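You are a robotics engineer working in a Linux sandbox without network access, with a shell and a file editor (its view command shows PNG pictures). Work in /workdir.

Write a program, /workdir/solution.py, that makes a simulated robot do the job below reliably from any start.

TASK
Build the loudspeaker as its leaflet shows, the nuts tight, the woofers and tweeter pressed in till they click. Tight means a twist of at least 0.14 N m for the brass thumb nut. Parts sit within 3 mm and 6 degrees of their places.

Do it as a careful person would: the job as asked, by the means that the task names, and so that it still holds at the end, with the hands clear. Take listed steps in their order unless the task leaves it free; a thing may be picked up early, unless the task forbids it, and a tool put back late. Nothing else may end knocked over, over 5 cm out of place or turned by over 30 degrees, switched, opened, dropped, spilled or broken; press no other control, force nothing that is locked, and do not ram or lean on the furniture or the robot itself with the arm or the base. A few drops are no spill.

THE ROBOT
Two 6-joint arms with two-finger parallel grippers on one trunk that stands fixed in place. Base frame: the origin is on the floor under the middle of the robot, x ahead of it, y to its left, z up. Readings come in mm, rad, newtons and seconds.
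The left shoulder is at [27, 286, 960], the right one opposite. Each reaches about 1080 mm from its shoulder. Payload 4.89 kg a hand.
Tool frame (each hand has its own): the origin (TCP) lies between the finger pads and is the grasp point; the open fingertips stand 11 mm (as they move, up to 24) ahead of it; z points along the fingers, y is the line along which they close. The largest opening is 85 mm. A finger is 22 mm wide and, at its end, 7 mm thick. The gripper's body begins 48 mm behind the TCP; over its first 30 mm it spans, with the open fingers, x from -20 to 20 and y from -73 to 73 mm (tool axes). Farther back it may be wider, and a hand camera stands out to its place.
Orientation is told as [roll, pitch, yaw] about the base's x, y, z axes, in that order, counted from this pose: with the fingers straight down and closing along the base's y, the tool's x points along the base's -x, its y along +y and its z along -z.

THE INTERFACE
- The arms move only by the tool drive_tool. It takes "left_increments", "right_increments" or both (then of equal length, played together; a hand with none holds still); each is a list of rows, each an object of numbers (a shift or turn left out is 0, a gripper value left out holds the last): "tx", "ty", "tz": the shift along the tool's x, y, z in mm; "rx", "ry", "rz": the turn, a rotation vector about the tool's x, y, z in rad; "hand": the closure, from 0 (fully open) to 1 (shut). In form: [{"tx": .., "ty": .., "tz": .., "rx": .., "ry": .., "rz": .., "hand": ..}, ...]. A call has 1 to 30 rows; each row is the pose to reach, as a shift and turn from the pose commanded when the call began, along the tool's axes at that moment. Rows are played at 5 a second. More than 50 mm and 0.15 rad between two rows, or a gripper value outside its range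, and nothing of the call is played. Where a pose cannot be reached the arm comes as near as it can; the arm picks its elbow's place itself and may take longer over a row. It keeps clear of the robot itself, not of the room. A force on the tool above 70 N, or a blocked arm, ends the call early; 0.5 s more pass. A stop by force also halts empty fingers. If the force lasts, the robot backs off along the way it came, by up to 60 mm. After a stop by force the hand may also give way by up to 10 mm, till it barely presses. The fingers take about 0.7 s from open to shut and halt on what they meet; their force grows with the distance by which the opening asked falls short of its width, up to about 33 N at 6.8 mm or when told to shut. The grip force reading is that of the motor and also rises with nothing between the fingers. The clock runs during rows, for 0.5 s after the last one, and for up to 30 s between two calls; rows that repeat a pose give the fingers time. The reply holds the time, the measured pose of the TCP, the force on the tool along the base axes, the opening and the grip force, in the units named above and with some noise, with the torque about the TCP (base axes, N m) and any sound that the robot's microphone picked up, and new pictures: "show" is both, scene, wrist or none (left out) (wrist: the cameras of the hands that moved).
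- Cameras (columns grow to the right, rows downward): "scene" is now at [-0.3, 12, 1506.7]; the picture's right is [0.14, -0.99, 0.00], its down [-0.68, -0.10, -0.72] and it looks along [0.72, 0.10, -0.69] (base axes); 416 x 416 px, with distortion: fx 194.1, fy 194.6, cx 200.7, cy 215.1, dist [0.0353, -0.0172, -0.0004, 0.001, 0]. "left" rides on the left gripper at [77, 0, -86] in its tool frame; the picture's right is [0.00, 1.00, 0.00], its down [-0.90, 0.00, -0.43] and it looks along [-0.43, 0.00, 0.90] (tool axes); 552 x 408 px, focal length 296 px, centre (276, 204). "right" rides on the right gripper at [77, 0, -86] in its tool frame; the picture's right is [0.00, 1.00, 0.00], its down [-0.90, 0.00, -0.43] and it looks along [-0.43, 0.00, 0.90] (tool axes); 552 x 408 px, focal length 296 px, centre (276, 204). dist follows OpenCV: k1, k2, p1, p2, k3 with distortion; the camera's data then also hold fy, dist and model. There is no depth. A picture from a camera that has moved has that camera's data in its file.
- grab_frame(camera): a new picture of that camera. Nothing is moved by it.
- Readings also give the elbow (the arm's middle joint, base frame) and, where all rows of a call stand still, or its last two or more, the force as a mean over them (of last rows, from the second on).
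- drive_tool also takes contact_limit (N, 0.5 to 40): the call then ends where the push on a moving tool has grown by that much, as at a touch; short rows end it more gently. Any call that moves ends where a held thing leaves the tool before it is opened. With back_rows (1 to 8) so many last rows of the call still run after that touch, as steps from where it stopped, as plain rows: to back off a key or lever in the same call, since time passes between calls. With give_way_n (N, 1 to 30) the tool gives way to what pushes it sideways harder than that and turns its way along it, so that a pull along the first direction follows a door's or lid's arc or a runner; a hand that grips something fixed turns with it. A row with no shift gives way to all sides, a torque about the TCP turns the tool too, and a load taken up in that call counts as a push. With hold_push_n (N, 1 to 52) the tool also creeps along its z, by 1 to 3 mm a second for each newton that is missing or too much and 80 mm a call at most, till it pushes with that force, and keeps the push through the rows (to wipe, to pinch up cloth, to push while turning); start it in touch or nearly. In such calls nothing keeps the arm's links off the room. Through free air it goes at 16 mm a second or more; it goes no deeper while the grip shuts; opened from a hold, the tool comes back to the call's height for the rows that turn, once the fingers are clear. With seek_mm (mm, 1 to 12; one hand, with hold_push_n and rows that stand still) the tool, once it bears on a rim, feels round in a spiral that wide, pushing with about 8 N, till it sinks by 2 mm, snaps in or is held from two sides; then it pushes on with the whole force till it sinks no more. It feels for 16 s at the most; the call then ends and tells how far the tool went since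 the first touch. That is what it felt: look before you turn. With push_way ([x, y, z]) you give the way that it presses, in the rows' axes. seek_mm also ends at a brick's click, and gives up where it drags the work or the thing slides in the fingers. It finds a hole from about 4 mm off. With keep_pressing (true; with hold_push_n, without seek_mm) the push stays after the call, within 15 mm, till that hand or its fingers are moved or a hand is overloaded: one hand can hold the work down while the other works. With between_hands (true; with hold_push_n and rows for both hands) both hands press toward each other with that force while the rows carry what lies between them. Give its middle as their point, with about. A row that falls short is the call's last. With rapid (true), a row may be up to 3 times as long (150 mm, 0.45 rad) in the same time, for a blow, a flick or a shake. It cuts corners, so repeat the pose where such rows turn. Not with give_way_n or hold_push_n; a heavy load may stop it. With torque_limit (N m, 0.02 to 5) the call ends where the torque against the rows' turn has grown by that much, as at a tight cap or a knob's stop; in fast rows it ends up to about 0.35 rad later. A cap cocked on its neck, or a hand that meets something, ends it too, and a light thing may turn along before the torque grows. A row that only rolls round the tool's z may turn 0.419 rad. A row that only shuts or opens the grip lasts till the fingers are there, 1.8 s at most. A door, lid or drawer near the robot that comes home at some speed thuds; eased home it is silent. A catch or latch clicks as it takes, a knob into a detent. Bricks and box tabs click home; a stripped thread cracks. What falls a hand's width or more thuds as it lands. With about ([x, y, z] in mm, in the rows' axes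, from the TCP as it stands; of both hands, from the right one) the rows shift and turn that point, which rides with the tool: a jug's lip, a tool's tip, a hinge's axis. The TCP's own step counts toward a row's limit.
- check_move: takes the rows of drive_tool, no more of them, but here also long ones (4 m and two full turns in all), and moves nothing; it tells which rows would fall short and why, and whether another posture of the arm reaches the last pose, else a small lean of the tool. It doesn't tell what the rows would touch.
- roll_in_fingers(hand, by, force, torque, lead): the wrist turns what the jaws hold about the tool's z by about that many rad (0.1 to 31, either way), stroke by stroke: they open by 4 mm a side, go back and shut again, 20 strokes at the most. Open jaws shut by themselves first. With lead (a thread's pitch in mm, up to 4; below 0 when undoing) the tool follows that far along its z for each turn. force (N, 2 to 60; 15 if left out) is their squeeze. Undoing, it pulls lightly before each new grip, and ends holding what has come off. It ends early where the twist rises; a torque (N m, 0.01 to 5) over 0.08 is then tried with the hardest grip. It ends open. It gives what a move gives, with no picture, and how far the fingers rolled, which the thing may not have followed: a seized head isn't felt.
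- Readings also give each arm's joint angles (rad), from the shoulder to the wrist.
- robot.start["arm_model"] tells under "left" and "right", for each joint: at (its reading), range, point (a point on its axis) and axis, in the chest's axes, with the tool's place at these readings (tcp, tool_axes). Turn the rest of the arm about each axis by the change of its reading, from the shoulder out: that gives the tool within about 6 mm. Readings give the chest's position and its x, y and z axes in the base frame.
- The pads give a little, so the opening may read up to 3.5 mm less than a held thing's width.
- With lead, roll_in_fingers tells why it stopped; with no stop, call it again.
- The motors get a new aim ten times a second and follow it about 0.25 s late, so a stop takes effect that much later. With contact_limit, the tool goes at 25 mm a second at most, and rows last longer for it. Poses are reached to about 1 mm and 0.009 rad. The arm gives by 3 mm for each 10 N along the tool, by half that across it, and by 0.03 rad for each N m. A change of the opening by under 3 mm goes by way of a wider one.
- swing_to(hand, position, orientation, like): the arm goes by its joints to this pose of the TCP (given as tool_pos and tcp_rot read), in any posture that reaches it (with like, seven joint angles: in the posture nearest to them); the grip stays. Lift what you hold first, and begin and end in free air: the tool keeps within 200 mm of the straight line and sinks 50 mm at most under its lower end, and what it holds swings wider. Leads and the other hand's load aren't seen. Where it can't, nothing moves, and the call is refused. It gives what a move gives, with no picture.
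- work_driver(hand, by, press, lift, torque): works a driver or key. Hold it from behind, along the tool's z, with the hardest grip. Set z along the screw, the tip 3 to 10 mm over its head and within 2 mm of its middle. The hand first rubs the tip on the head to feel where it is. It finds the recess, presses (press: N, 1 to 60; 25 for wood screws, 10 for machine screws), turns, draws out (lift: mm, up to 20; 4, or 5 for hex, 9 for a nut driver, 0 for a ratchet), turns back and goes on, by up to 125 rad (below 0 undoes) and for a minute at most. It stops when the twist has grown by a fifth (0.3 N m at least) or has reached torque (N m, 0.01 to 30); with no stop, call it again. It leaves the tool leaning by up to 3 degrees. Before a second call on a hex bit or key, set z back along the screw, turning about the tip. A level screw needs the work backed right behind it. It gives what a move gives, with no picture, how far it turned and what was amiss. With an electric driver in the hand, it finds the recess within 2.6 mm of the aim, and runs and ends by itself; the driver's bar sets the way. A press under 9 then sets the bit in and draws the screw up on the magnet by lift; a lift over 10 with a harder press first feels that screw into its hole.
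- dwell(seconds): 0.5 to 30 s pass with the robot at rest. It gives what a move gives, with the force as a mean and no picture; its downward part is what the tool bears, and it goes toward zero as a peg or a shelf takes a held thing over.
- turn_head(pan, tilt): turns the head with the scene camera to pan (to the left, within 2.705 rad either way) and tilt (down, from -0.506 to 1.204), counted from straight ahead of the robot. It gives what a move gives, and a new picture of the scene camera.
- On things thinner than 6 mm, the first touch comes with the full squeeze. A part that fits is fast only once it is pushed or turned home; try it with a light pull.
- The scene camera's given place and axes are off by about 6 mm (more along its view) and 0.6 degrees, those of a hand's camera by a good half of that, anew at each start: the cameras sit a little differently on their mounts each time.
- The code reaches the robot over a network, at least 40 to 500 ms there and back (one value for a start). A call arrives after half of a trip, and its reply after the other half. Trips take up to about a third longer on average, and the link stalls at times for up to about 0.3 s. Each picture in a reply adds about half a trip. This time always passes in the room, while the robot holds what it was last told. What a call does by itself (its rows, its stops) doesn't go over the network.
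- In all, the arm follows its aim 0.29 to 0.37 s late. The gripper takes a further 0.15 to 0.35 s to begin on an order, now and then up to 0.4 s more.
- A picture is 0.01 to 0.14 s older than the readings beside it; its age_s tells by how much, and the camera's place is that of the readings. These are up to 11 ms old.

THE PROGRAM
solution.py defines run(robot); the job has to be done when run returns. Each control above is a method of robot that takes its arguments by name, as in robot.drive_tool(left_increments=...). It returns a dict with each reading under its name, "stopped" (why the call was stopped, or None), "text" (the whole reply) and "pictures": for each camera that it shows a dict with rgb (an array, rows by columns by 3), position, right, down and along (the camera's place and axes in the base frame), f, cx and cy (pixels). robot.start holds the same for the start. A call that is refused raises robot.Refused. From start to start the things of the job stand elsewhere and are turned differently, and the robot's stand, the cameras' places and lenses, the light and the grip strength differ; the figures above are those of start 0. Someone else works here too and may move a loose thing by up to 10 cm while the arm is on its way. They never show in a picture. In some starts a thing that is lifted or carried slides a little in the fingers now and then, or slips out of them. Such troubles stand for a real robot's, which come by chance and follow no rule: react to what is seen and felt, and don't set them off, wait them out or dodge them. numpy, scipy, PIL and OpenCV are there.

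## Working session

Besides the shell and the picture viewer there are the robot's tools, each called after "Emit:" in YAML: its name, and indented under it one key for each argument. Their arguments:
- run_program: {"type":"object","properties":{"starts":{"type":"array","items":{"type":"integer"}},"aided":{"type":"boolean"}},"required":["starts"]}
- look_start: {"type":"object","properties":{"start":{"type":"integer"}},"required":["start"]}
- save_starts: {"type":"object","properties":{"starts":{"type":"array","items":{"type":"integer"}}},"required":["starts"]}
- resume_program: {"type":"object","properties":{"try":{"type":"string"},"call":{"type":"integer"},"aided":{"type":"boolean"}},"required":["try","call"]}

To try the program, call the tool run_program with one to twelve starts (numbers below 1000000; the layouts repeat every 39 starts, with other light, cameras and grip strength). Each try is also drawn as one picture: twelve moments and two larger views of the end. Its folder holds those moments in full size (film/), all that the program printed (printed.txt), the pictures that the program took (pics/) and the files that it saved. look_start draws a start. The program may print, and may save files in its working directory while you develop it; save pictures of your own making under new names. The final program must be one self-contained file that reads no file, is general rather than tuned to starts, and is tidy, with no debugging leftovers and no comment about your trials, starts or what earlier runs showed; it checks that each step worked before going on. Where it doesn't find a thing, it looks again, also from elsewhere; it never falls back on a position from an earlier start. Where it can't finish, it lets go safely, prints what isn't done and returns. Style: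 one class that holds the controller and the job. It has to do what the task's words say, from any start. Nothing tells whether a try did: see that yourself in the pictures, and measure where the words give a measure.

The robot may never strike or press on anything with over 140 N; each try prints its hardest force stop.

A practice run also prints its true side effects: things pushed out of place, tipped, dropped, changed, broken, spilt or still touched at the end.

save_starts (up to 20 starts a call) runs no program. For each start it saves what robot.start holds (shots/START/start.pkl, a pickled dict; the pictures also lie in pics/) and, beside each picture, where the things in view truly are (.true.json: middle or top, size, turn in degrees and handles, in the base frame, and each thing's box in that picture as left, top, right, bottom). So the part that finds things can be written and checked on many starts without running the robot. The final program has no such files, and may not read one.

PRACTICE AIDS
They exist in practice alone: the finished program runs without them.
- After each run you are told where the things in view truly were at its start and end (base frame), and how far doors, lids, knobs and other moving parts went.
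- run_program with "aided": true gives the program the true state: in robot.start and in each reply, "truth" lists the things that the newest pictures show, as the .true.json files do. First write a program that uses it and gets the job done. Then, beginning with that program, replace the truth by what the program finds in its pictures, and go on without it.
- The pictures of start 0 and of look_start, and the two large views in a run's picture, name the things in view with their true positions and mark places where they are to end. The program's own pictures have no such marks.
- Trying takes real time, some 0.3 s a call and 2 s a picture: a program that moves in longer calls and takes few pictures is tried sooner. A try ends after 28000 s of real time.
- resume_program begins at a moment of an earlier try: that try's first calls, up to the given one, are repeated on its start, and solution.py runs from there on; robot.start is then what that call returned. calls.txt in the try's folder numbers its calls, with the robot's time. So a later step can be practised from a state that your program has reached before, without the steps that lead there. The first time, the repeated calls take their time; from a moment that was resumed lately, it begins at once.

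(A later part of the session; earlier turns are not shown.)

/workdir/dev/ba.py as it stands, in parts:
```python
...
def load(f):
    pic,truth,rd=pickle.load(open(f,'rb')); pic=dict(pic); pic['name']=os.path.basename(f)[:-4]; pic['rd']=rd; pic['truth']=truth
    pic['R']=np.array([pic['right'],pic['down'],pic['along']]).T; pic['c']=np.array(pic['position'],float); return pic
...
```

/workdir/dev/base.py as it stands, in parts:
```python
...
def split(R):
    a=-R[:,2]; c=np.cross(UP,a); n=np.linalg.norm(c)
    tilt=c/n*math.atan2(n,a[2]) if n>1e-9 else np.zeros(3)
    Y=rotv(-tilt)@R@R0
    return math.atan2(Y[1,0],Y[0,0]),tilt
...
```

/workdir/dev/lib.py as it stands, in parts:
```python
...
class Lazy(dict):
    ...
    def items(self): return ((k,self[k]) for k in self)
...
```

Emit:
run_program:
  starts: [140,141,142,143,144,145,146,147,148,149,150,151]

```text
start 140: the program ran to its end; ended at 2025 s after 556 calls; force stops 0; side effects: none; picture: runs/037_start140/film.png
truly, at the start (base frame, mm): speaker cabinet middle [847.0, -26.0, 788.0], turned 89.0 degrees; cabinet brace middle [640.0, 384.0, 778.0], turned -6.0 degrees; cabinet brace middle [625.0, 245.0, 778.0], turned -6.0 degrees; crossover board middle [830.0, -389.0, 760.0], turned 23.0 degrees; damping pad middle [673.0, 267.0, 758.0], turned -2.0 degrees; damping pad middle [658.0, 71.0, 750.0], turned -136.0 degrees; front baffle middle [832.0, 294.0, 764.0], turned -96.0 degrees; woofer middle [863.0, -235.0, 766.0], turned 13.0 degrees; woofer middle [660.0, -64.0, 758.0], turned 97.0 degrees; tweeter middle [669.0, -401.0, 761.0], turned 47.0 degrees; brass thumb nut middle [758.0, -276.0, 754.0], turned -58.0 degrees; brass thumb nut middle [688.0, 0.0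, 746.0], turned -12.0 degrees; brass thumb nut middle [752.0, -18.0, 746.0], turned 20.0 degrees; brass thumb nut middle [711.0, -204.0, 754.0], turned 171.0 degrees; speaker parts board middle [766.0, -323.0, 744.0], turned -90.0 degrees; speaker panel board middle [762.0, 301.0, 750.0], turned -96.0 degrees
truly, at the end (base frame, mm): speaker cabinet middle [787.0, -11.0, 788.0], turned 90.0 degrees; damping pad middle [786.0, -86.0, 762.0], turned -90.0 degrees; front baffle middle [786.0, -12.0, 819.0], turned -90.0 degrees; woofer middle [787.0, 60.0, 815.0], turned 86.0 degrees; woofer middle [786.0, -84.0, 815.0], turned 52.0 degrees; tweeter middle [786.0, -12.0, 820.0], turned 46.0 degrees; brass thumb nut middle [743.0, -123.0, 830.0], turned -27.0 degrees
Setback: the crossover board does not go into its seat.
Setback: the woofer slipped out of the fingers.
The loudspeaker is built.

start 141: the program ran to its end; ended at 1721 s after 504 calls; force stops 0; side effects: none; picture: runs/037_start141/film.png
truly, at the start (base frame, mm): speaker cabinet middle [936.0, 126.0, 788.0], turned -85.0 degrees; cabinet brace middle [746.0, 511.0, 778.0], turned -2.0 degrees; cabinet brace middle [741.0, 371.0, 778.0], turned -2.0 degrees; crossover board middle [775.0, 21.0, 752.0], turned -4.0 degrees; damping pad middle [737.0, 235.0, 750.0], turned -31.0 degrees; damping pad middle [807.0, 415.0, 758.0], turned -80.0 degrees; front baffle middle [943.0, 433.0, 764.0], turned -92.0 degrees; woofer middle [956.0, -231.0, 766.0], turned 20.0 degrees; woofer middle [819.0, -310.0, 766.0], turned -14.0 degrees; tweeter middle [714.0, -143.0, 761.0], turned 163.0 degrees; brass thumb nut middle [754.0, 121.0, 746.0], turned -10.0 degrees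; brass thumb nut middle [1031.0, -5.0, 746.0], turned -107.0 degrees; brass thumb nut middle [914.0, -157.0, 754.0], turned -51.0 degrees; brass thumb nut middle [883.0, -218.0, 754.0], turned -50.0 degrees; speaker panel board middle [873.0, 436.0, 750.0], turned -92.0 degrees; speaker parts board middle [854.0, -183.0, 744.0], turned -88.0 degrees
truly, at the end (base frame, mm): speaker cabinet middle [833.0, 97.0, 788.0], turned -103.0 degrees; cabinet brace middle [842.0, 132.0, 782.0], turned -103.0 degrees; damping pad middle [849.0, 169.0, 762.0], turned -102.0 degrees; front baffle middle [833.0, 96.0, 819.0], turned -103.0 degrees; woofer middle [849.0, 166.0, 815.0], turned -23.0 degrees; woofer middle [817.0, 26.0, 815.0], turned 48.0 degrees; tweeter middle [833.0, 96.0, 820.0], turned 165.0 degrees; brass thumb nut middle [816.0, 216.0, 830.0], turned -34.0 degrees; brass thumb nut middle [899.0, 197.0, 830.0], turned -140.0 degrees; brass thumb nut middle [850.0, -22.0, 830.0], turned -76.0 degrees; brass thumb nut middle [767.0, -4.0, 830.0], turned -79.0 degrees
The loudspeaker is built.

start 142: the program ran to its end; ended at 1781 s after 477 calls; force stops 0; side effects: none; picture: runs/037_start142/film.png
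truly, at the start (base frame, mm): speaker cabinet middle [756.0, 95.0, 788.0], turned 40.0 degrees; cabinet brace middle [646.0, 468.0, 778.0], turned -3.0 degrees; cabinet brace middle [638.0, 329.0, 778.0], turned -3.0 degrees; crossover board middle [872.0, -165.0, 760.0], turned 16.0 degrees; damping pad middle [945.0, 347.0, 755.0], turned -72.0 degrees; damping pad middle [717.0, 507.0, 758.0], turned 144.0 degrees; front baffle middle [842.0, 387.0, 764.0], turned -93.0 degrees; woofer middle [653.0, -411.0, 758.0], turned -172.0 degrees; woofer middle [818.0, -345.0, 766.0], turned 9.0 degrees; tweeter middle [748.0, -357.0, 761.0], turned 167.0 degrees; brass thumb nut middle [661.0, -245.0, 754.0], turned -75.0 degrees; brass thumb nut middle [847.0, -60.0, 746.0], turned 122.0 degrees; brass thumb nut middle [712.0, -212.0, 754.0], turned -169.0 degrees; brass thumb nut middle [812.0, -236.0, 754.0], turned 44.0 degrees; speaker panel board middle [772.0, 391.0, 750.0], turned -93.0 degrees; speaker parts board middle [766.0, -223.0, 744.0], turned -90.0 degrees
truly, at the end (base frame, mm): speaker cabinet middle [650.0, 76.0, 788.0], turned 82.0 degrees; cabinet brace middle [645.0, 40.0, 782.0], turned -98.0 degrees; cabinet brace middle [654.0, 113.0, 782.0], turned -97.0 degrees; crossover board middle [650.0, 77.0, 768.0], turned 82.0 degrees; damping pad middle [640.0, 3.0, 762.0], turned -98.0 degrees; damping pad middle [659.0, 151.0, 762.0], turned 83.0 degrees; front baffle middle [649.0, 76.0, 819.0], turned -98.0 degrees; woofer middle [658.0, 148.0, 815.0], turned -90.0 degrees; woofer middle [639.0, 5.0, 815.0], turned 76.0 degrees; tweeter middle [649.0, 76.0, 820.0], turned 175.0 degrees; brass thumb nut middle [677.0, -41.0, 830.0],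 turned 175.0 degrees; brass thumb nut middle [622.0, 194.0, 830.0], turned 12.0 degrees
Setback: the crossover board slipped out of the fingers.
Setback: the thumb nut slipped out of the fingers.
The loudspeaker is built.

start 143: the program ran to its end; ended at 1824 s after 476 calls; force stops 0; side effects: none; picture: runs/037_start143/film.png
truly, at the start (base frame, mm): speaker cabinet middle [821.0, 119.0, 788.0], turned -99.0 degrees; cabinet brace middle [631.0, 492.0, 778.0], turned 2.0 degrees; cabinet brace middle [636.0, 352.0, 778.0], turned 2.0 degrees; crossover board middle [926.0, -176.0, 759.0], turned -171.0 degrees; damping pad middle [643.0, 126.0, 750.0], turned 122.0 degrees; damping pad middle [655.0, 261.0, 755.0], turned -11.0 degrees; front baffle middle [833.0, 428.0, 764.0], turned -88.0 degrees; woofer middle [632.0, -158.0, 766.0], turned 47.0 degrees; woofer middle [790.0, -135.0, 766.0], turned 178.0 degrees; tweeter middle [765.0, -287.0, 761.0], turned -123.0 degrees; brass thumb nut middle [807.0, -72.0, 754.0], turned -67.0 degrees; brass thumb nut middle [880.0, -244.0, 754.0], turned -13.0 degrees; brass thumb nut middle [852.0, -163.0, 754.0], turned 178.0 degrees; brass thumb nut middle [587.0, -245.0, 746.0], turned -56.0 degrees; speaker parts board middle [766.0, -173.0, 744.0], turned -90.0 degrees; speaker panel board middle [763.0, 426.0, 750.0], turned -88.0 degrees
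truly, at the end (base frame, mm): speaker cabinet middle [777.0, 100.0, 788.0], turned -98.0 degrees; cabinet brace middle [782.0, 136.0, 782.0], turned -98.0 degrees; damping pad middle [788.0, 174.0, 762.0], turned 82.0 degrees; front baffle middle [777.0, 100.0, 819.0], turned -98.0 degrees; woofer middle [787.0, 171.0, 815.0], turned -6.0 degrees; woofer middle [767.0, 29.0, 815.0], turned -130.0 degrees; tweeter middle [777.0, 100.0, 820.0], turned -115.0 degrees; brass thumb nut middle [835.0, 205.0, 830.0], turned -67.0 degrees; brass thumb nut middle [718.0, -5.0, 830.0], turned -35.0 degrees; brass thumb nut middle [802.0, -17.0, 830.0], turned 160.0 degrees; brass thumb nut middle [751.0, 218.0, 830.0], turned -73.0 degrees
Setback: the baffle slipped out of the fingers.
The loudspeaker is built.

start 144: the program ran to its end; ended at 1563 s after 416 calls; force stops 0; side effects: none; picture: runs/037_start144/film.png
truly, at the start (base frame, mm): speaker cabinet middle [799.0, 7.0, 788.0], turned -87.0 degrees; cabinet brace middle [654.0, 419.0, 778.0], turned -2.0 degrees; cabinet brace middle [650.0, 279.0, 778.0], turned -2.0 degrees; crossover board middle [726.0, -273.0, 760.0], turned -176.0 degrees; damping pad middle [735.0, 318.0, 758.0], turned -117.0 degrees; damping pad middle [666.0, -71.0, 750.0], turned -154.0 degrees; front baffle middle [852.0, 343.0, 764.0], turned -92.0 degrees; woofer middle [637.0, -285.0, 766.0], turned 132.0 degrees; woofer middle [859.0, -315.0, 766.0], turned 21.0 degrees; tweeter middle [769.0, -360.0, 761.0], turned -139.0 degrees; brass thumb nut middle [662.0, 72.0, 746.0], turned 96.0 degrees; brass thumb nut middle [921.0, -208.0, 754.0], turned 1.0 degrees; brass thumb nut middle [853.0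, -380.0, 754.0], turned 12.0 degrees; brass thumb nut middle [784.0, -449.0, 746.0], turned 131.0 degrees; speaker panel board middle [782.0, 345.0, 750.0], turned -92.0 degrees; speaker parts board middle [766.0, -273.0, 744.0], turned -90.0 degrees
truly, at the end (base frame, mm): speaker cabinet middle [799.0, 7.0, 788.0], turned -86.0 degrees; cabinet brace middle [801.0, -30.0, 782.0], turned -87.0 degrees; cabinet brace middle [797.0, 43.0, 782.0], turned -86.0 degrees; crossover board middle [799.0, 6.0, 768.0], turned -86.0 degrees; damping pad middle [795.0, 81.0, 762.0], turned -86.0 degrees; damping pad middle [804.0, -68.0, 762.0], turned -87.0 degrees; front baffle middle [799.0, 6.0, 819.0], turned -86.0 degrees; woofer middle [795.0, 78.0, 815.0], turned -149.0 degrees; woofer middle [804.0, -66.0, 815.0], turned 100.0 degrees; tweeter middle [799.0, 6.0, 820.0], turned -135.0 degrees; brass thumb nut middle [835.0, 122.0, 830.0], turned 67.0 degrees
The loudspeaker is built.

start 145: the program ran to its end; ended at 1906 s after 574 calls; force stops 0; side effects: none; picture: runs/037_start145/film.png
truly, at the start (base frame, mm): speaker cabinet middle [792.0, 82.0, 788.0], turned -5.0 degrees; cabinet brace middle [682.0, 408.0, 778.0], turned 7.0 degrees; cabinet brace middle [701.0, 270.0, 778.0], turned 7.0 degrees; crossover board middle [965.0, -9.0, 752.0], turned -2.0 degrees; damping pad middle [765.0, 451.0, 758.0], turned 45.0 degrees; damping pad middle [772.0, 261.0, 758.0], turned 40.0 degrees; front baffle middle [890.0, 365.0, 764.0], turned -83.0 degrees; woofer middle [816.0, -285.0, 766.0], turned -139.0 degrees; woofer middle [795.0, -412.0, 758.0], turned 143.0 degrees; tweeter middle [658.0, -395.0, 753.0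], turned -161.0 degrees; brass thumb nut middle [982.0, -143.0, 754.0], turned 81.0 degrees; brass thumb nut middle [673.0, -231.0, 754.0], turned 92.0 degrees; brass thumb nut middle [950.0, -170.0, 754.0], turned 78.0 degrees; brass thumb nut middle [701.0, -48.0, 746.0], turned 14.0 degrees; speaker parts board middle [820.0, -243.0, 744.0], turned -96.0 degrees
truly, at the end (base frame, mm): speaker cabinet middle [748.0, 51.0, 788.0], turned -56.0 degrees; cabinet brace middle [769.0, 21.0, 782.0], turned -56.0 degrees; cabinet brace middle [728.0, 81.0, 782.0], turned 124.0 degrees; crossover board middle [749.0, 51.0, 768.0], turned -57.0 degrees; damping pad middle [789.0, -11.0, 762.0], turned 123.0 degrees; damping pad middle [707.0, 113.0, 762.0], turned 124.0 degrees; front baffle middle [748.0, 50.0, 819.0], turned -56.0 degrees; woofer middle [788.0, -10.0, 815.0], turned 180.0 degrees; woofer middle [709.0, 110.0, 815.0], turned 117.0 degrees; tweeter middle [748.0, 50.0, 820.0], turned -157.0 degrees; brass thumb nut middle [775.0, -66.0, 830.0], turned 66.0 degrees
Setback: the thumb nut slipped out of the fingers.
Setback: the thumb nut slipped out of the fingers.
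The loudspeaker is built.

start 146: the program ran to its end; ended at 1661 s after 437 calls; force stops 0; side effects: none; picture: runs/037_start146/film.png
truly, at the start (base frame, mm): speaker cabinet middle [802.0, -22.0, 788.0], turned -3.0 degrees; cabinet brace middle [632.0, 352.0, 778.0], turned 4.0 degrees; cabinet brace middle [643.0, 212.0, 778.0], turned 4.0 degrees; crossover board middle [819.0, -507.0, 752.0], turned -47.0 degrees; damping pad middle [708.0, 307.0, 758.0], turned -166.0 degrees; damping pad middle [729.0, 177.0, 758.0], turned 54.0 degrees; front baffle middle [837.0, 297.0, 764.0], turned -86.0 degrees; woofer middle [869.0, -379.0, 766.0], turned -121.0 degrees; woofer middle [739.0, -269.0, 766.0], turned -65.0 degrees; tweeter middle [900.0, -299.0, 761.0], turned -23.0 degrees; brass thumb nut middle [617.0, -96.0, 746.0], turned -120.0 degrees; brass thumb nut middle [633.0, 52.0, 746.0], turned 38.0 degrees; brass thumb nut middle [725.0, -335.0, 754.0], turned -174.0 degrees; brass thumb nut middle [622.0, -445.0, 754.0], turned -161.0 degrees; speaker parts board middle [762.0, -318.0, 744.0], turned -89.0 degrees; speaker panel board middle [767.0, 292.0, 750.0], turned -86.0 degrees
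truly, at the end (base frame, mm): speaker cabinet middle [754.0, -35.0, 788.0], turned -81.0 degrees; front baffle middle [755.0, -35.0, 819.0], turned -81.0 degrees; woofer middle [743.0, 36.0, 815.0], turned -36.0 degrees; woofer middle [766.0, -106.0, 815.0], turned -69.0 degrees; tweeter middle [755.0, -35.0, 820.0], turned -15.0 degrees; brass thumb nut middle [694.0, 69.0, 830.0], turned 6.0 degrees; brass thumb nut middle [731.0, -153.0, 830.0], turned 149.0 degrees
The loudspeaker is built.

start 147: the program ran to its end; ended at 1612 s after 441 calls; force stops 0; side effects: none; picture: runs/037_start147/film.png
truly, at the start (base frame, mm): speaker cabinet middle [712.0, 149.0, 788.0], turned 175.0 degrees; cabinet brace middle [636.0, 487.0, 778.0], turned 0.0 degrees; cabinet brace middle [636.0, 347.0, 778.0], turned 0.0 degrees; crossover board middle [606.0, -133.0, 758.0], turned 176.0 degrees; damping pad middle [694.0, 608.0, 750.0], turned -92.0 degrees; damping pad middle [895.0, 227.0, 750.0], turned 117.0 degrees; front baffle middle [836.0, 417.0, 764.0], turned -90.0 degrees; woofer middle [845.0, -227.0, 766.0], turned -92.0 degrees; woofer middle [852.0, -55.0, 766.0], turned -119.0 degrees; tweeter middle [840.0, -349.0, 753.0], turned -77.0 degrees; brass thumb nut middle [634.0, 29.0, 746.0], turned 82.0 degrees; brass thumb nut middle [626.0, -317.0, 751.0], turned -174.0 degrees; brass thumb nut middle [777.0, -149.0, 754.0], turned -53.0 degrees; brass thumb nut middle [689.0, -224.0, 754.0], turned 116.0 degrees; speaker panel board middle [766.0, 417.0, 750.0], turned -90.0 degrees; speaker parts board middle [770.0, -166.0, 744.0], turned -89.0 degrees
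truly, at the end (base frame, mm): speaker cabinet middle [695.0, 119.0, 788.0], turned 132.0 degrees; cabinet brace middle [670.0, 145.0, 782.0], turned -48.0 degrees; crossover board middle [696.0, 118.0, 768.0], turned -48.0 degrees; damping pad middle [646.0, 173.0, 762.0], turned -48.0 degrees; front baffle middle [695.0, 119.0, 819.0], turned -48.0 degrees; woofer middle [647.0, 172.0, 815.0], turned -125.0 degrees; woofer middle [743.0, 65.0, 815.0], turned -167.0 degrees; tweeter middle [695.0, 119.0, 820.0], turned -66.0 degrees; brass thumb nut middle [652.0, 231.0, 830.0], turned -153.0 degrees; brass thumb nut middle [588.0, 174.0, 830.0], turned 99.0 degrees
Setback: the fingers did not close on the thumb nut as they should.
The loudspeaker is built.

start 148: the program ran to its end; ended at 1604 s after 445 calls; force stops 0; side effects: none; picture: runs/037_start148/film.png
truly, at the start (base frame, mm): speaker cabinet middle [789.0, 80.0, 788.0], turned 95.0 degrees; cabinet brace middle [622.0, 455.0, 778.0], turned 1.0 degrees; cabinet brace middle [626.0, 315.0, 778.0], turned 1.0 degrees; crossover board middle [667.0, -187.0, 760.0], turned -16.0 degrees; damping pad middle [703.0, 493.0, 758.0], turned 119.0 degrees; damping pad middle [722.0, 308.0, 758.0], turned 0.0 degrees; front baffle middle [824.0, 391.0, 764.0], turned -89.0 degrees; woofer middle [631.0, 74.0, 758.0], turned -16.0 degrees; woofer middle [641.0, -310.0, 766.0], turned -13.0 degrees; tweeter middle [760.0, -287.0, 761.0], turned 153.0 degrees; brass thumb nut middle [637.0, 181.0, 746.0], turned 88.0 degrees; brass thumb nut middle [943.0, -171.0, 746.0], turned -113.0 degrees; brass thumb nut middle [610.0, -9.0, 746.0], turned -126.0 degrees; brass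 thumb nut middle [840.0, -280.0, 754.0], turned 137.0 degrees; speaker panel board middle [754.0, 389.0, 750.0], turned -89.0 degrees; speaker parts board middle [754.0, -231.0, 744.0], turned -92.0 degrees
truly, at the end (base frame, mm): speaker cabinet middle [787.0, 79.0, 788.0], turned 95.0 degrees; cabinet brace middle [784.0, 116.0, 782.0], turned -85.0 degrees; damping pad middle [781.0, 153.0, 762.0], turned -85.0 degrees; front baffle middle [786.0, 78.0, 819.0], turned -85.0 degrees; woofer middle [780.0, 150.0, 815.0], turned -71.0 degrees; woofer middle [793.0, 6.0, 815.0], turned 67.0 degrees; tweeter middle [786.0, 78.0, 820.0], turned 157.0 degrees; brass thumb nut middle [735.0, 187.0, 830.0], turned 61.0 degrees; brass thumb nut middle [820.0, 195.0, 830.0], turned -129.0 degrees; brass thumb nut middle [839.0, -29.0, 830.0], turned -153.0 degrees; brass thumb nut middle [755.0, -37.0, 830.0], turned 106.0 degrees
The loudspeaker is built.

start 149: the program ran to its end; ended at 1741 s after 521 calls; force stops 0; side effects: none; picture: runs/037_start149/film.png
truly, at the start (base frame, mm): speaker cabinet middle [796.0, 22.0, 788.0], turned -90.0 degrees; cabinet brace middle [613.0, 387.0, 778.0], turned -1.0 degrees; cabinet brace middle [610.0, 247.0, 778.0], turned -1.0 degrees; crossover board middle [936.0, -283.0, 758.0], turned -111.0 degrees; damping pad middle [676.0, 458.0, 756.0], turned -93.0 degrees; damping pad middle [678.0, 304.0, 758.0], turned -126.0 degrees; front baffle middle [812.0, 311.0, 764.0], turned -91.0 degrees; woofer middle [680.0, -502.0, 758.0], turned -85.0 degrees; woofer middle [652.0, -67.0, 758.0], turned -39.0 degrees; tweeter middle [714.0, -272.0, 761.0], turned -84.0 degrees; brass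 thumb nut middle [686.0, 125.0, 746.0], turned 25.0 degrees; brass thumb nut middle [775.0, -139.0, 754.0], turned -128.0 degrees; brass thumb nut middle [587.0, -259.0, 746.0], turned -75.0 degrees; brass thumb nut middle [706.0, -219.0, 754.0], turned -144.0 degrees; speaker panel board middle [742.0, 313.0, 750.0], turned -91.0 degrees; speaker parts board middle [766.0, -273.0, 744.0], turned -90.0 degrees
truly, at the end (base frame, mm): speaker cabinet middle [794.0, 23.0, 788.0], turned -90.0 degrees; cabinet brace middle [795.0, 60.0, 782.0], turned -90.0 degrees; damping pad middle [794.0, -53.0, 762.0], turned 90.0 degrees; damping pad middle [793.0, 98.0, 762.0], turned -90.0 degrees; front baffle middle [794.0, 24.0, 819.0], turned -90.0 degrees; woofer middle [794.0, -48.0, 815.0], turned 6.0 degrees; woofer middle [794.0, 96.0, 815.0], turned -24.0 degrees; tweeter middle [794.0, 24.0, 820.0], turned -83.0 degrees; brass thumb nut middle [836.0, 136.0, 830.0], turned -5.0 degrees; brass thumb nut middle [837.0, -89.0, 830.0], turned 152.0 degrees; brass thumb nut middle [751.0, 135.0, 830.0], turned -108.0 degrees; brass thumb nut middle [752.0, -90.0, 830.0], turned -146.0 degrees
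Setback: the crossover board slipped out of the fingers.
Setback: the baffle slipped out of the fingers.
Setback: the woofer slipped out of the fingers.
The loudspeaker is built.

start 150: the program ran to its end; ended at 1667 s after 474 calls; force stops 0; side effects: none; picture: runs/037_start150/film.png
truly, at the start (base frame, mm): speaker cabinet middle [789.0, 67.0, 788.0], turned -88.0 degrees; cabinet brace middle [642.0, 451.0, 778.0], turned -7.0 degrees; cabinet brace middle [624.0, 312.0, 778.0], turned -7.0 degrees; crossover board middle [661.0, 65.0, 752.0], turned 89.0 degrees; damping pad middle [669.0, 145.0, 750.0], turned 147.0 degrees; damping pad middle [680.0, 533.0, 755.0], turned 172.0 degrees; front baffle middle [831.0, 356.0, 764.0], turned -97.0 degrees; woofer middle [791.0, -386.0, 763.0], turned 116.0 degrees; woofer middle [788.0, -203.0, 766.0], turned -110.0 degrees; tweeter middle [896.0, -86.0, 761.0], turned -33.0 degrees; brass thumb nut middle [599.0, -310.0, 754.0], turned -67.0 degrees; brass thumb nut middle [767.0, -285.0, 754.0], turned 4.0 degrees; brass thumb nut middle [704.0, -300.0, 754.0], turned 161.0 degrees; brass thumb nut middle [860.0, -259.0, 754.0], turned -145.0 degrees; speaker parts board middle [754.0, -216.0, 744.0], turned -91.0 degrees; speaker panel board middle [761.0, 365.0, 750.0], turned -97.0 degrees
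truly, at the end (base frame, mm): speaker cabinet middle [788.0, 66.0, 788.0], turned -89.0 degrees; cabinet brace middle [788.0, 103.0, 782.0], turned -89.0 degrees; damping pad middle [786.0, 141.0, 762.0], turned 91.0 degrees; front baffle middle [788.0, 66.0, 819.0], turned -88.0 degrees; woofer middle [786.0, 138.0, 815.0], turned 160.0 degrees; woofer middle [790.0, -6.0, 815.0], turned -33.0 degrees; tweeter middle [788.0, 66.0, 820.0], turned -31.0 degrees; brass thumb nut middle [743.0, 178.0, 830.0], turned -89.0 degrees; brass thumb nut middle [749.0, -47.0, 830.0], turned -23.0 degrees; brass thumb nut middle [828.0, 180.0, 830.0], turned 157.0 degrees; brass thumb nut middle [834.0, -45.0, 830.0], turned -169.0 degrees
The loudspeaker is built.

start 151: the program ran to its end; ended at 1724 s after 534 calls; force stops 0; side effects: none; picture: runs/037_start151/film.png
truly, at the start (base frame, mm): speaker cabinet middle [846.0, 72.0, 788.0], turned -90.0 degrees; cabinet brace middle [704.0, 457.0, 778.0], turned -5.0 degrees; cabinet brace middle [691.0, 318.0, 778.0], turned -5.0 degrees; crossover board middle [701.0, -12.0, 752.0], turned -19.0 degrees; damping pad middle [684.0, 147.0, 750.0], turned -60.0 degrees; damping pad middle [780.0, 284.0, 758.0], turned 149.0 degrees; front baffle middle [897.0, 370.0, 764.0], turned -95.0 degrees; woofer middle [909.0, -202.0, 766.0], turned -108.0 degrees; woofer middle [637.0, -160.0, 763.0], turned -151.0 degrees; tweeter middle [839.0, -326.0, 761.0], turned 95.0 degrees; brass thumb nut middle [730.0, -443.0, 746.0], turned -82.0 degrees; brass thumb nut middle [631.0, -18.0, 746.0], turned -6.0 degrees; brass thumb nut middle [994.0, -158.0, 746.0], turned -178.0 degrees; speaker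 panel board middle [827.0, 376.0, 750.0], turned -95.0 degrees; speaker parts board middle [829.0, -226.0, 744.0], turned -88.0 degrees
truly, at the end (base frame, mm): speaker cabinet middle [725.0, 56.0, 788.0], turned -64.0 degrees; cabinet brace middle [741.0, 22.0, 782.0], turned -64.0 degrees; cabinet brace middle [710.0, 89.0, 782.0], turned -64.0 degrees; crossover board middle [725.0, 56.0, 768.0], turned -64.0 degrees; damping pad middle [757.0, -11.0, 762.0], turned -64.0 degrees; damping pad middle [693.0, 124.0, 762.0], turned 115.0 degrees; front baffle middle [725.0, 57.0, 819.0], turned -64.0 degrees; woofer middle [694.0, 122.0, 815.0], turned -158.0 degrees; woofer middle [756.0, -8.0, 815.0], turned 80.0 degrees; tweeter middle [725.0, 57.0, 820.0], turned 105.0 degrees; brass thumb nut middle [715.0, 176.0, 830.0], turned -93.0 degrees; brass thumb nut middle [812.0, -27.0, 830.0], turned -106.0 degrees; brass thumb nut middle [736.0, -64.0, 830.0], turned -42.0 degrees; brass thumb nut middle [638.0, 139.0, 830.0], turned -157.0 degrees
The loudspeaker is built.
```

```bash
cd /workdir && cmp solution.py sol_037.py && echo same && ls runs/037_start140 && ls runs/037_start140/film | head -20 && ls runs/037_start140/pics | tail -5 && tail -5 runs/037_start140/calls.txt && for s in 140 141 142 143 144 145 146 147 148 149 150 151; do echo $s $(grep -c "rose to the torque" runs/037_start$s/calls.txt) $(grep -c roll_in runs/037_start$s/calls.txt); done
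```

```text
same
calls.txt
film
film.png
pics
printed.txt
solution.py
00_0s.png
01_54s.png
02_109s.png
03_192s.png
04_275s.png
05_426s.png
06_591s.png
07_861s.png
08_1054s.png
09_1349s.png
10_1665s.png
11_2025s.png
594_right.png
597_right.json
597_right.png
603_right.json
603_right.png
552 2013.1 s drive_tool
553 2015.8 s drive_tool
554 2017.8 s drive_tool
555 2019.7 s drive_tool
556 2025.2 s drive_tool
140 0 12
141 0 12
142 0 14
143 0 12
144 0 12
145 0 12
146 0 12
147 0 12
148 0 12
149 0 12
150 0 12
151 0 12
```

View /workdir/runs/037_start140/film.png

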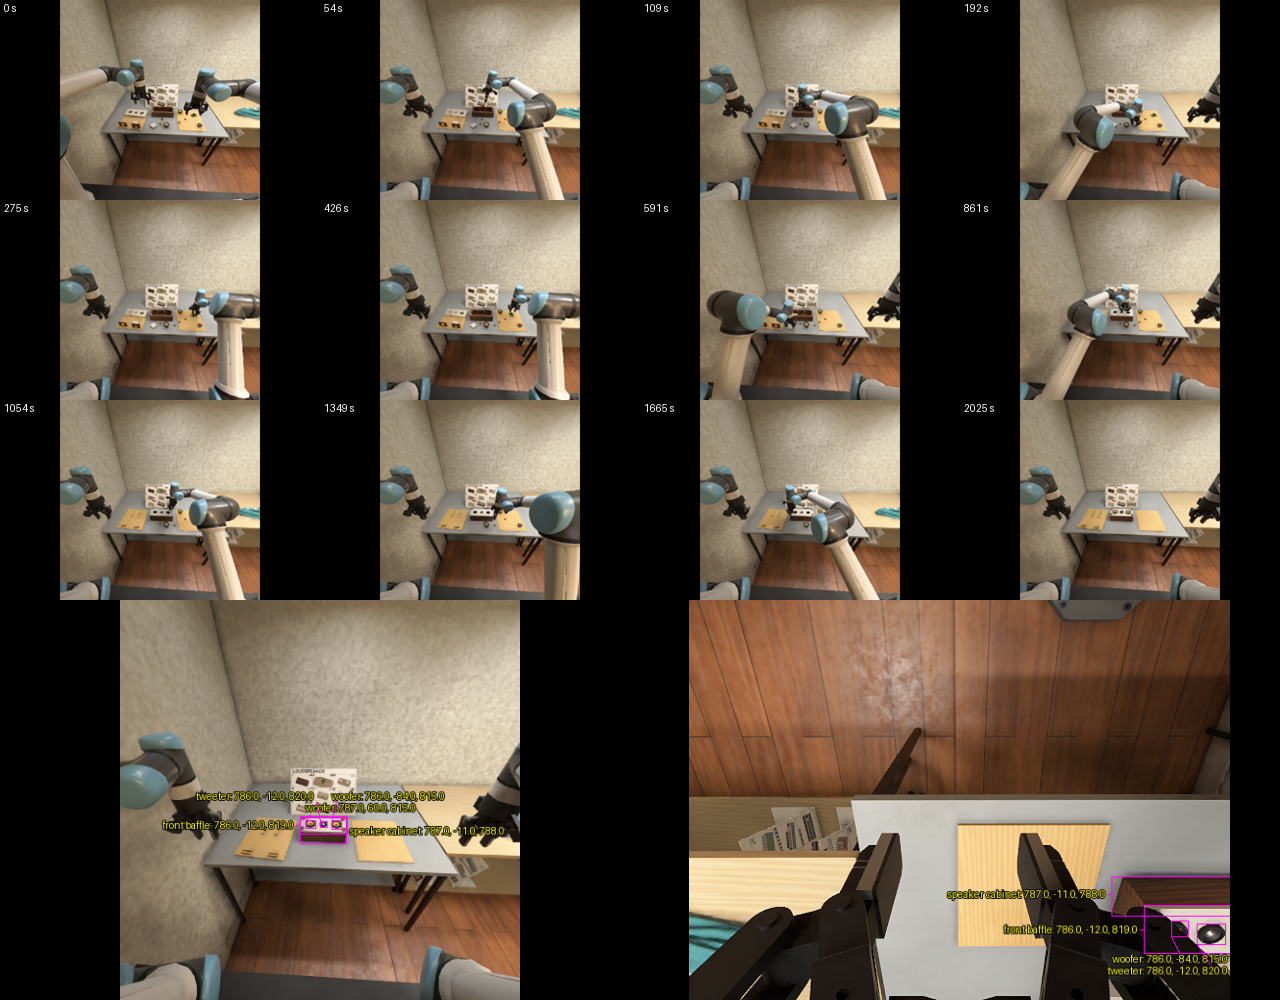

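```bash
cd /workdir && ls runs/037_start140/pics | wc -l && cat runs/037_start140/pics/603_right.json && grep -n roll_in runs/037_start140/calls.txt | head -3 && grep -c grab runs/037_start140/calls.txt; ls runs/037_start140/pics/*.png | wc -l; ls runs/037_start140/pics/*.png | head -8; grep grab runs/037_start140/calls.txt | head -5;  grep grab runs/037_start140/calls.txt | tail -3
```

```text
214
{"position": [764.9, -15.8, 984.4], "right": [-0.9634, 0.268, -0.0044], "down": [0.2397, 0.8688, 0.4334], "along": [0.12, 0.4165, -0.9012], "f": 296.4, "cx": 276.0, "cy": 204.0, "age_s": 0.052}358:358 988.9 s roll_in_fingers
360:360 1053.8 s roll_in_fingers
362:362 1090.8 s roll_in_fingers
104
107
runs/037_start140/pics/000_left.png
runs/037_start140/pics/000_right.png
runs/037_start140/pics/000_scene.png
runs/037_start140/pics/004_left.png
runs/037_start140/pics/006_left.png
runs/037_start140/pics/009_left.png
runs/037_start140/pics/011_left.png
runs/037_start140/pics/014_left.png
3 6.4 s grab_frame
5 9.7 s grab_frame
7 13.1 s grab_frame
9 16.8 s grab_frame
11 20.4 s grab_frame
532 1966.3 s grab_frame
535 1972.9 s grab_frame
541 1986.8 s grab_frame
```

```bash
cd /workdir && cat > dev/v37.py <<'E'
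import glob,json,re,cv2,numpy as np
END={140:(787,-11,90),141:(833,97,-103),142:(650,76,82),143:(777,100,-98),144:(799,7,-86),145:(748,51,-56),146:(754,-35,-81),147:(695,119,132),148:(787,79,95),149:(794,23,-90),150:(788,66,-89),151:(725,56,-64)}
def rect(f,c,z):
    j=json.load(open(f[:-4]+'.json')); im=cv2.imread(f); a=np.radians(c[2])
    u,v=np.meshgrid(np.linspace(-140,140,420),np.linspace(70,-70,210))
    P=np.stack([c[0]+u*np.cos(a)-v*np.sin(a),c[1]+u*np.sin(a)+v*np.cos(a),0*u+z],-1)-j['position']
    d=P@j['along']
    return cv2.remap(im,(P@j['right']/d*j['f']+j['cx']).astype('f4'),(P@j['down']/d*j['f']+j['cy']).astype('f4'),cv2.INTER_CUBIC)
A=[];B=[]
for s,c in END.items():
    fs=sorted(f for f in glob.glob(f'runs/037_start{s}/pics/*.png') if '000_' not in f)
    pos=[json.load(open(f[:-4]+'.json'))['position'] for f in fs]
    ins=[f for f,p in zip(fs,pos) if np.hypot(p[0]-c[0],p[1]-c[1])<42 and abs(p[2]-1016)<9]
    for L,f,z in((A,ins[-1],775),(B,fs[-1],828)):
        im=rect(f,c,z); cv2.putText(im,f"{s} {f.split('/')[-1][:3]}",(2,12),0,.45,(0,255,255),1); L.append(im)
for n,L in(('inside',A),('top',B)):
    cv2.imwrite(f'/workdir/dev/v37_{n}.png',np.vstack([np.hstack(L[i:i+3]) for i in range(0,12,3)]))
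E
python dev/v37.py
```

```text
(no output)
```

View /workdir/dev/v37_inside.png

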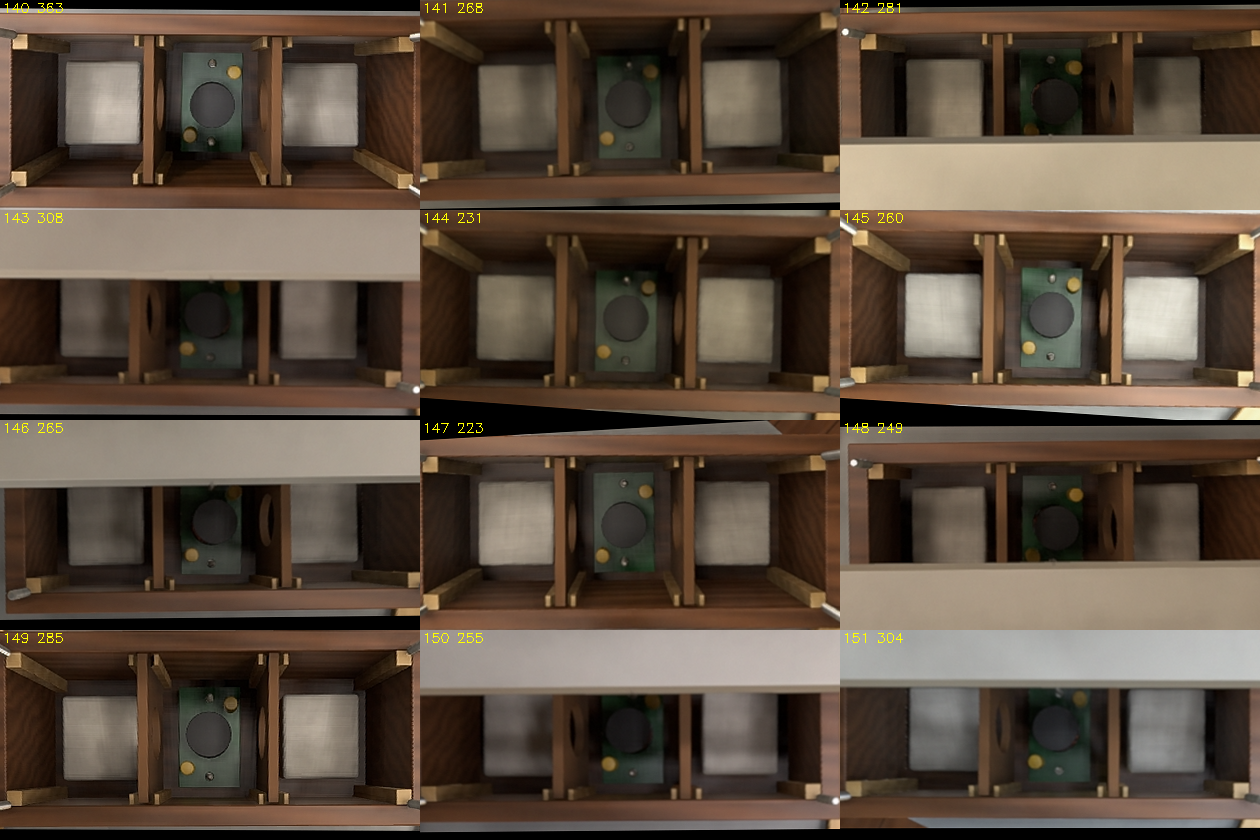

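View /workdir/dev/v37_top.png

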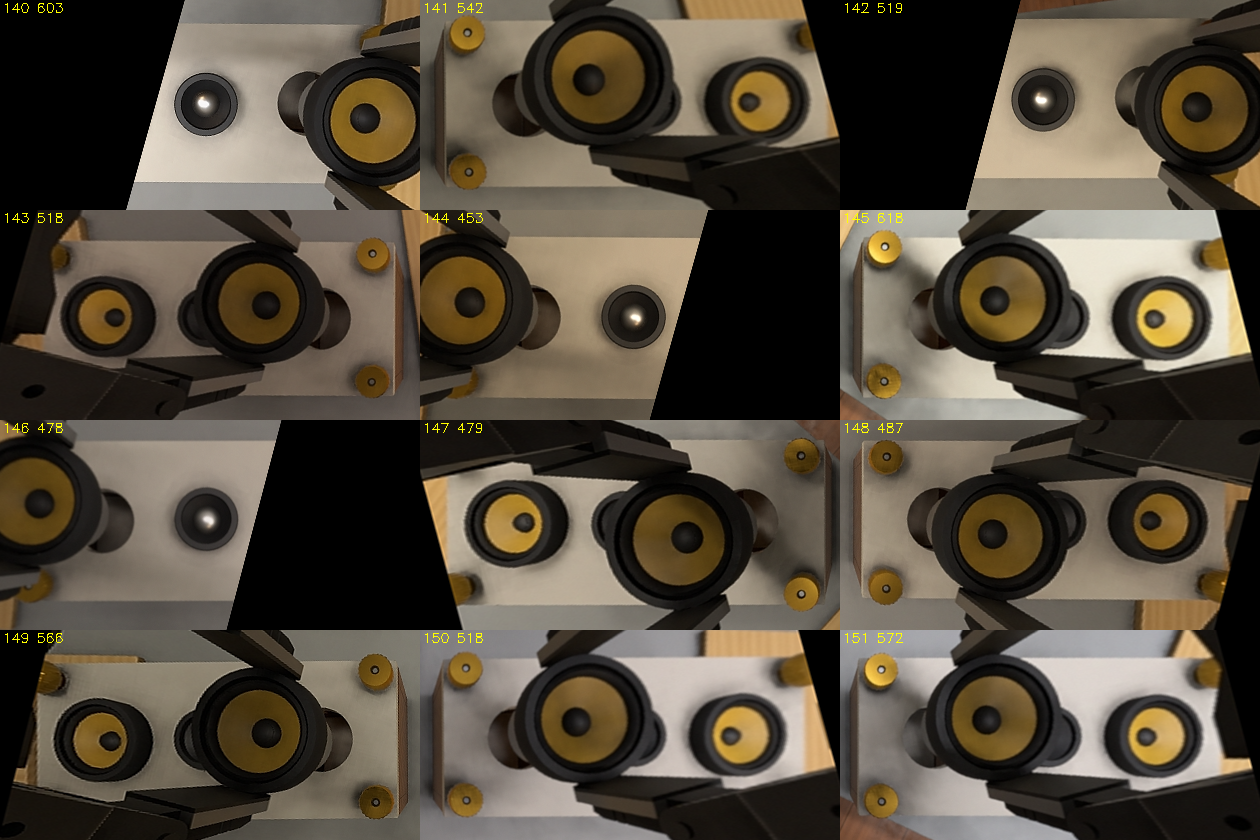

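```bash
cd /workdir && cat > dev/v37b.py <<'E'
exec(open('/workdir/dev/v37.py').read().split('A=[];B=[]')[0])
rows=[]
for s in (140,142,144,145,146,147):
    c=END[s]; fs=sorted(f for f in glob.glob(f'runs/037_start{s}/pics/*.png') if '000_' not in f)
    calls=[l.split() for l in open(f'runs/037_start{s}/calls.txt')]
    last=max(i for i,l in enumerate(calls) if 'roll_in_fingers' in l)
    n=sum('grab_frame' in l for l in calls[last:]); fs=fs[-n:]
    near=[f for f in fs if np.hypot(*(np.array(json.load(open(f[:-4]+'.json'))['position'][:2])-c[:2]))<130][-3:]
    ims=[rect(f,c,835) for f in near]
    for im,f in zip(ims,near): cv2.putText(im,f"{s} {f.split('/')[-1][:3]}",(150,12),0,.45,(0,255,255),1)
    rows.append(np.hstack(ims+[np.zeros_like(ims[0])]*(3-len(ims))))
cv2.imwrite('/workdir/dev/v37_nuts.png',np.vstack(rows))
E
python dev/v37b.py; grep -nE "print\(|open\(|import |TODO|start [0-9]|truth" solution.py; grep -c "^class " solution.py
```

```text
5:import functools
6:import itertools
7:import math
8:import re
9:from types import SimpleNamespace
11:import cv2
12:import numpy as np
13:from scipy.spatial import ConvexHull
14:from scipy.spatial.transform import Rotation
1878:                print(f"Setback: {setback}.")
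1890:            print("The loudspeaker is built.")
1894:            print(f"Gave up: {failure}. Not fitted: {', '.join(undone)}.")
1899:                print(f"Could not clear the hand: {failure}.")
1
```

View /workdir/dev/v37_nuts.png

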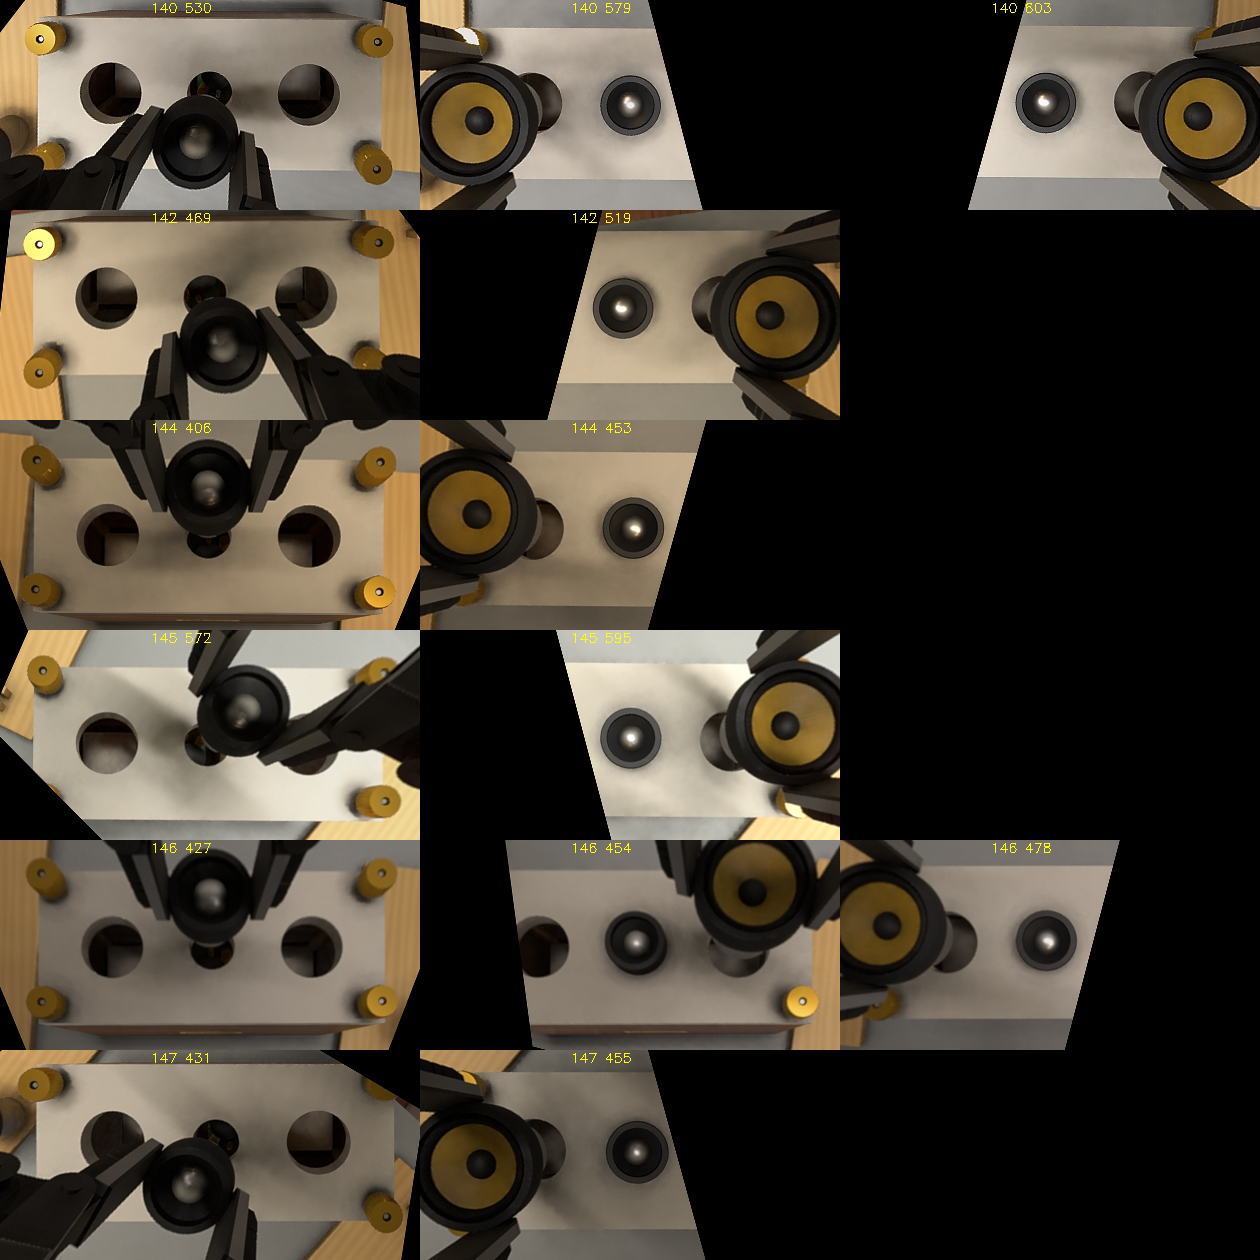

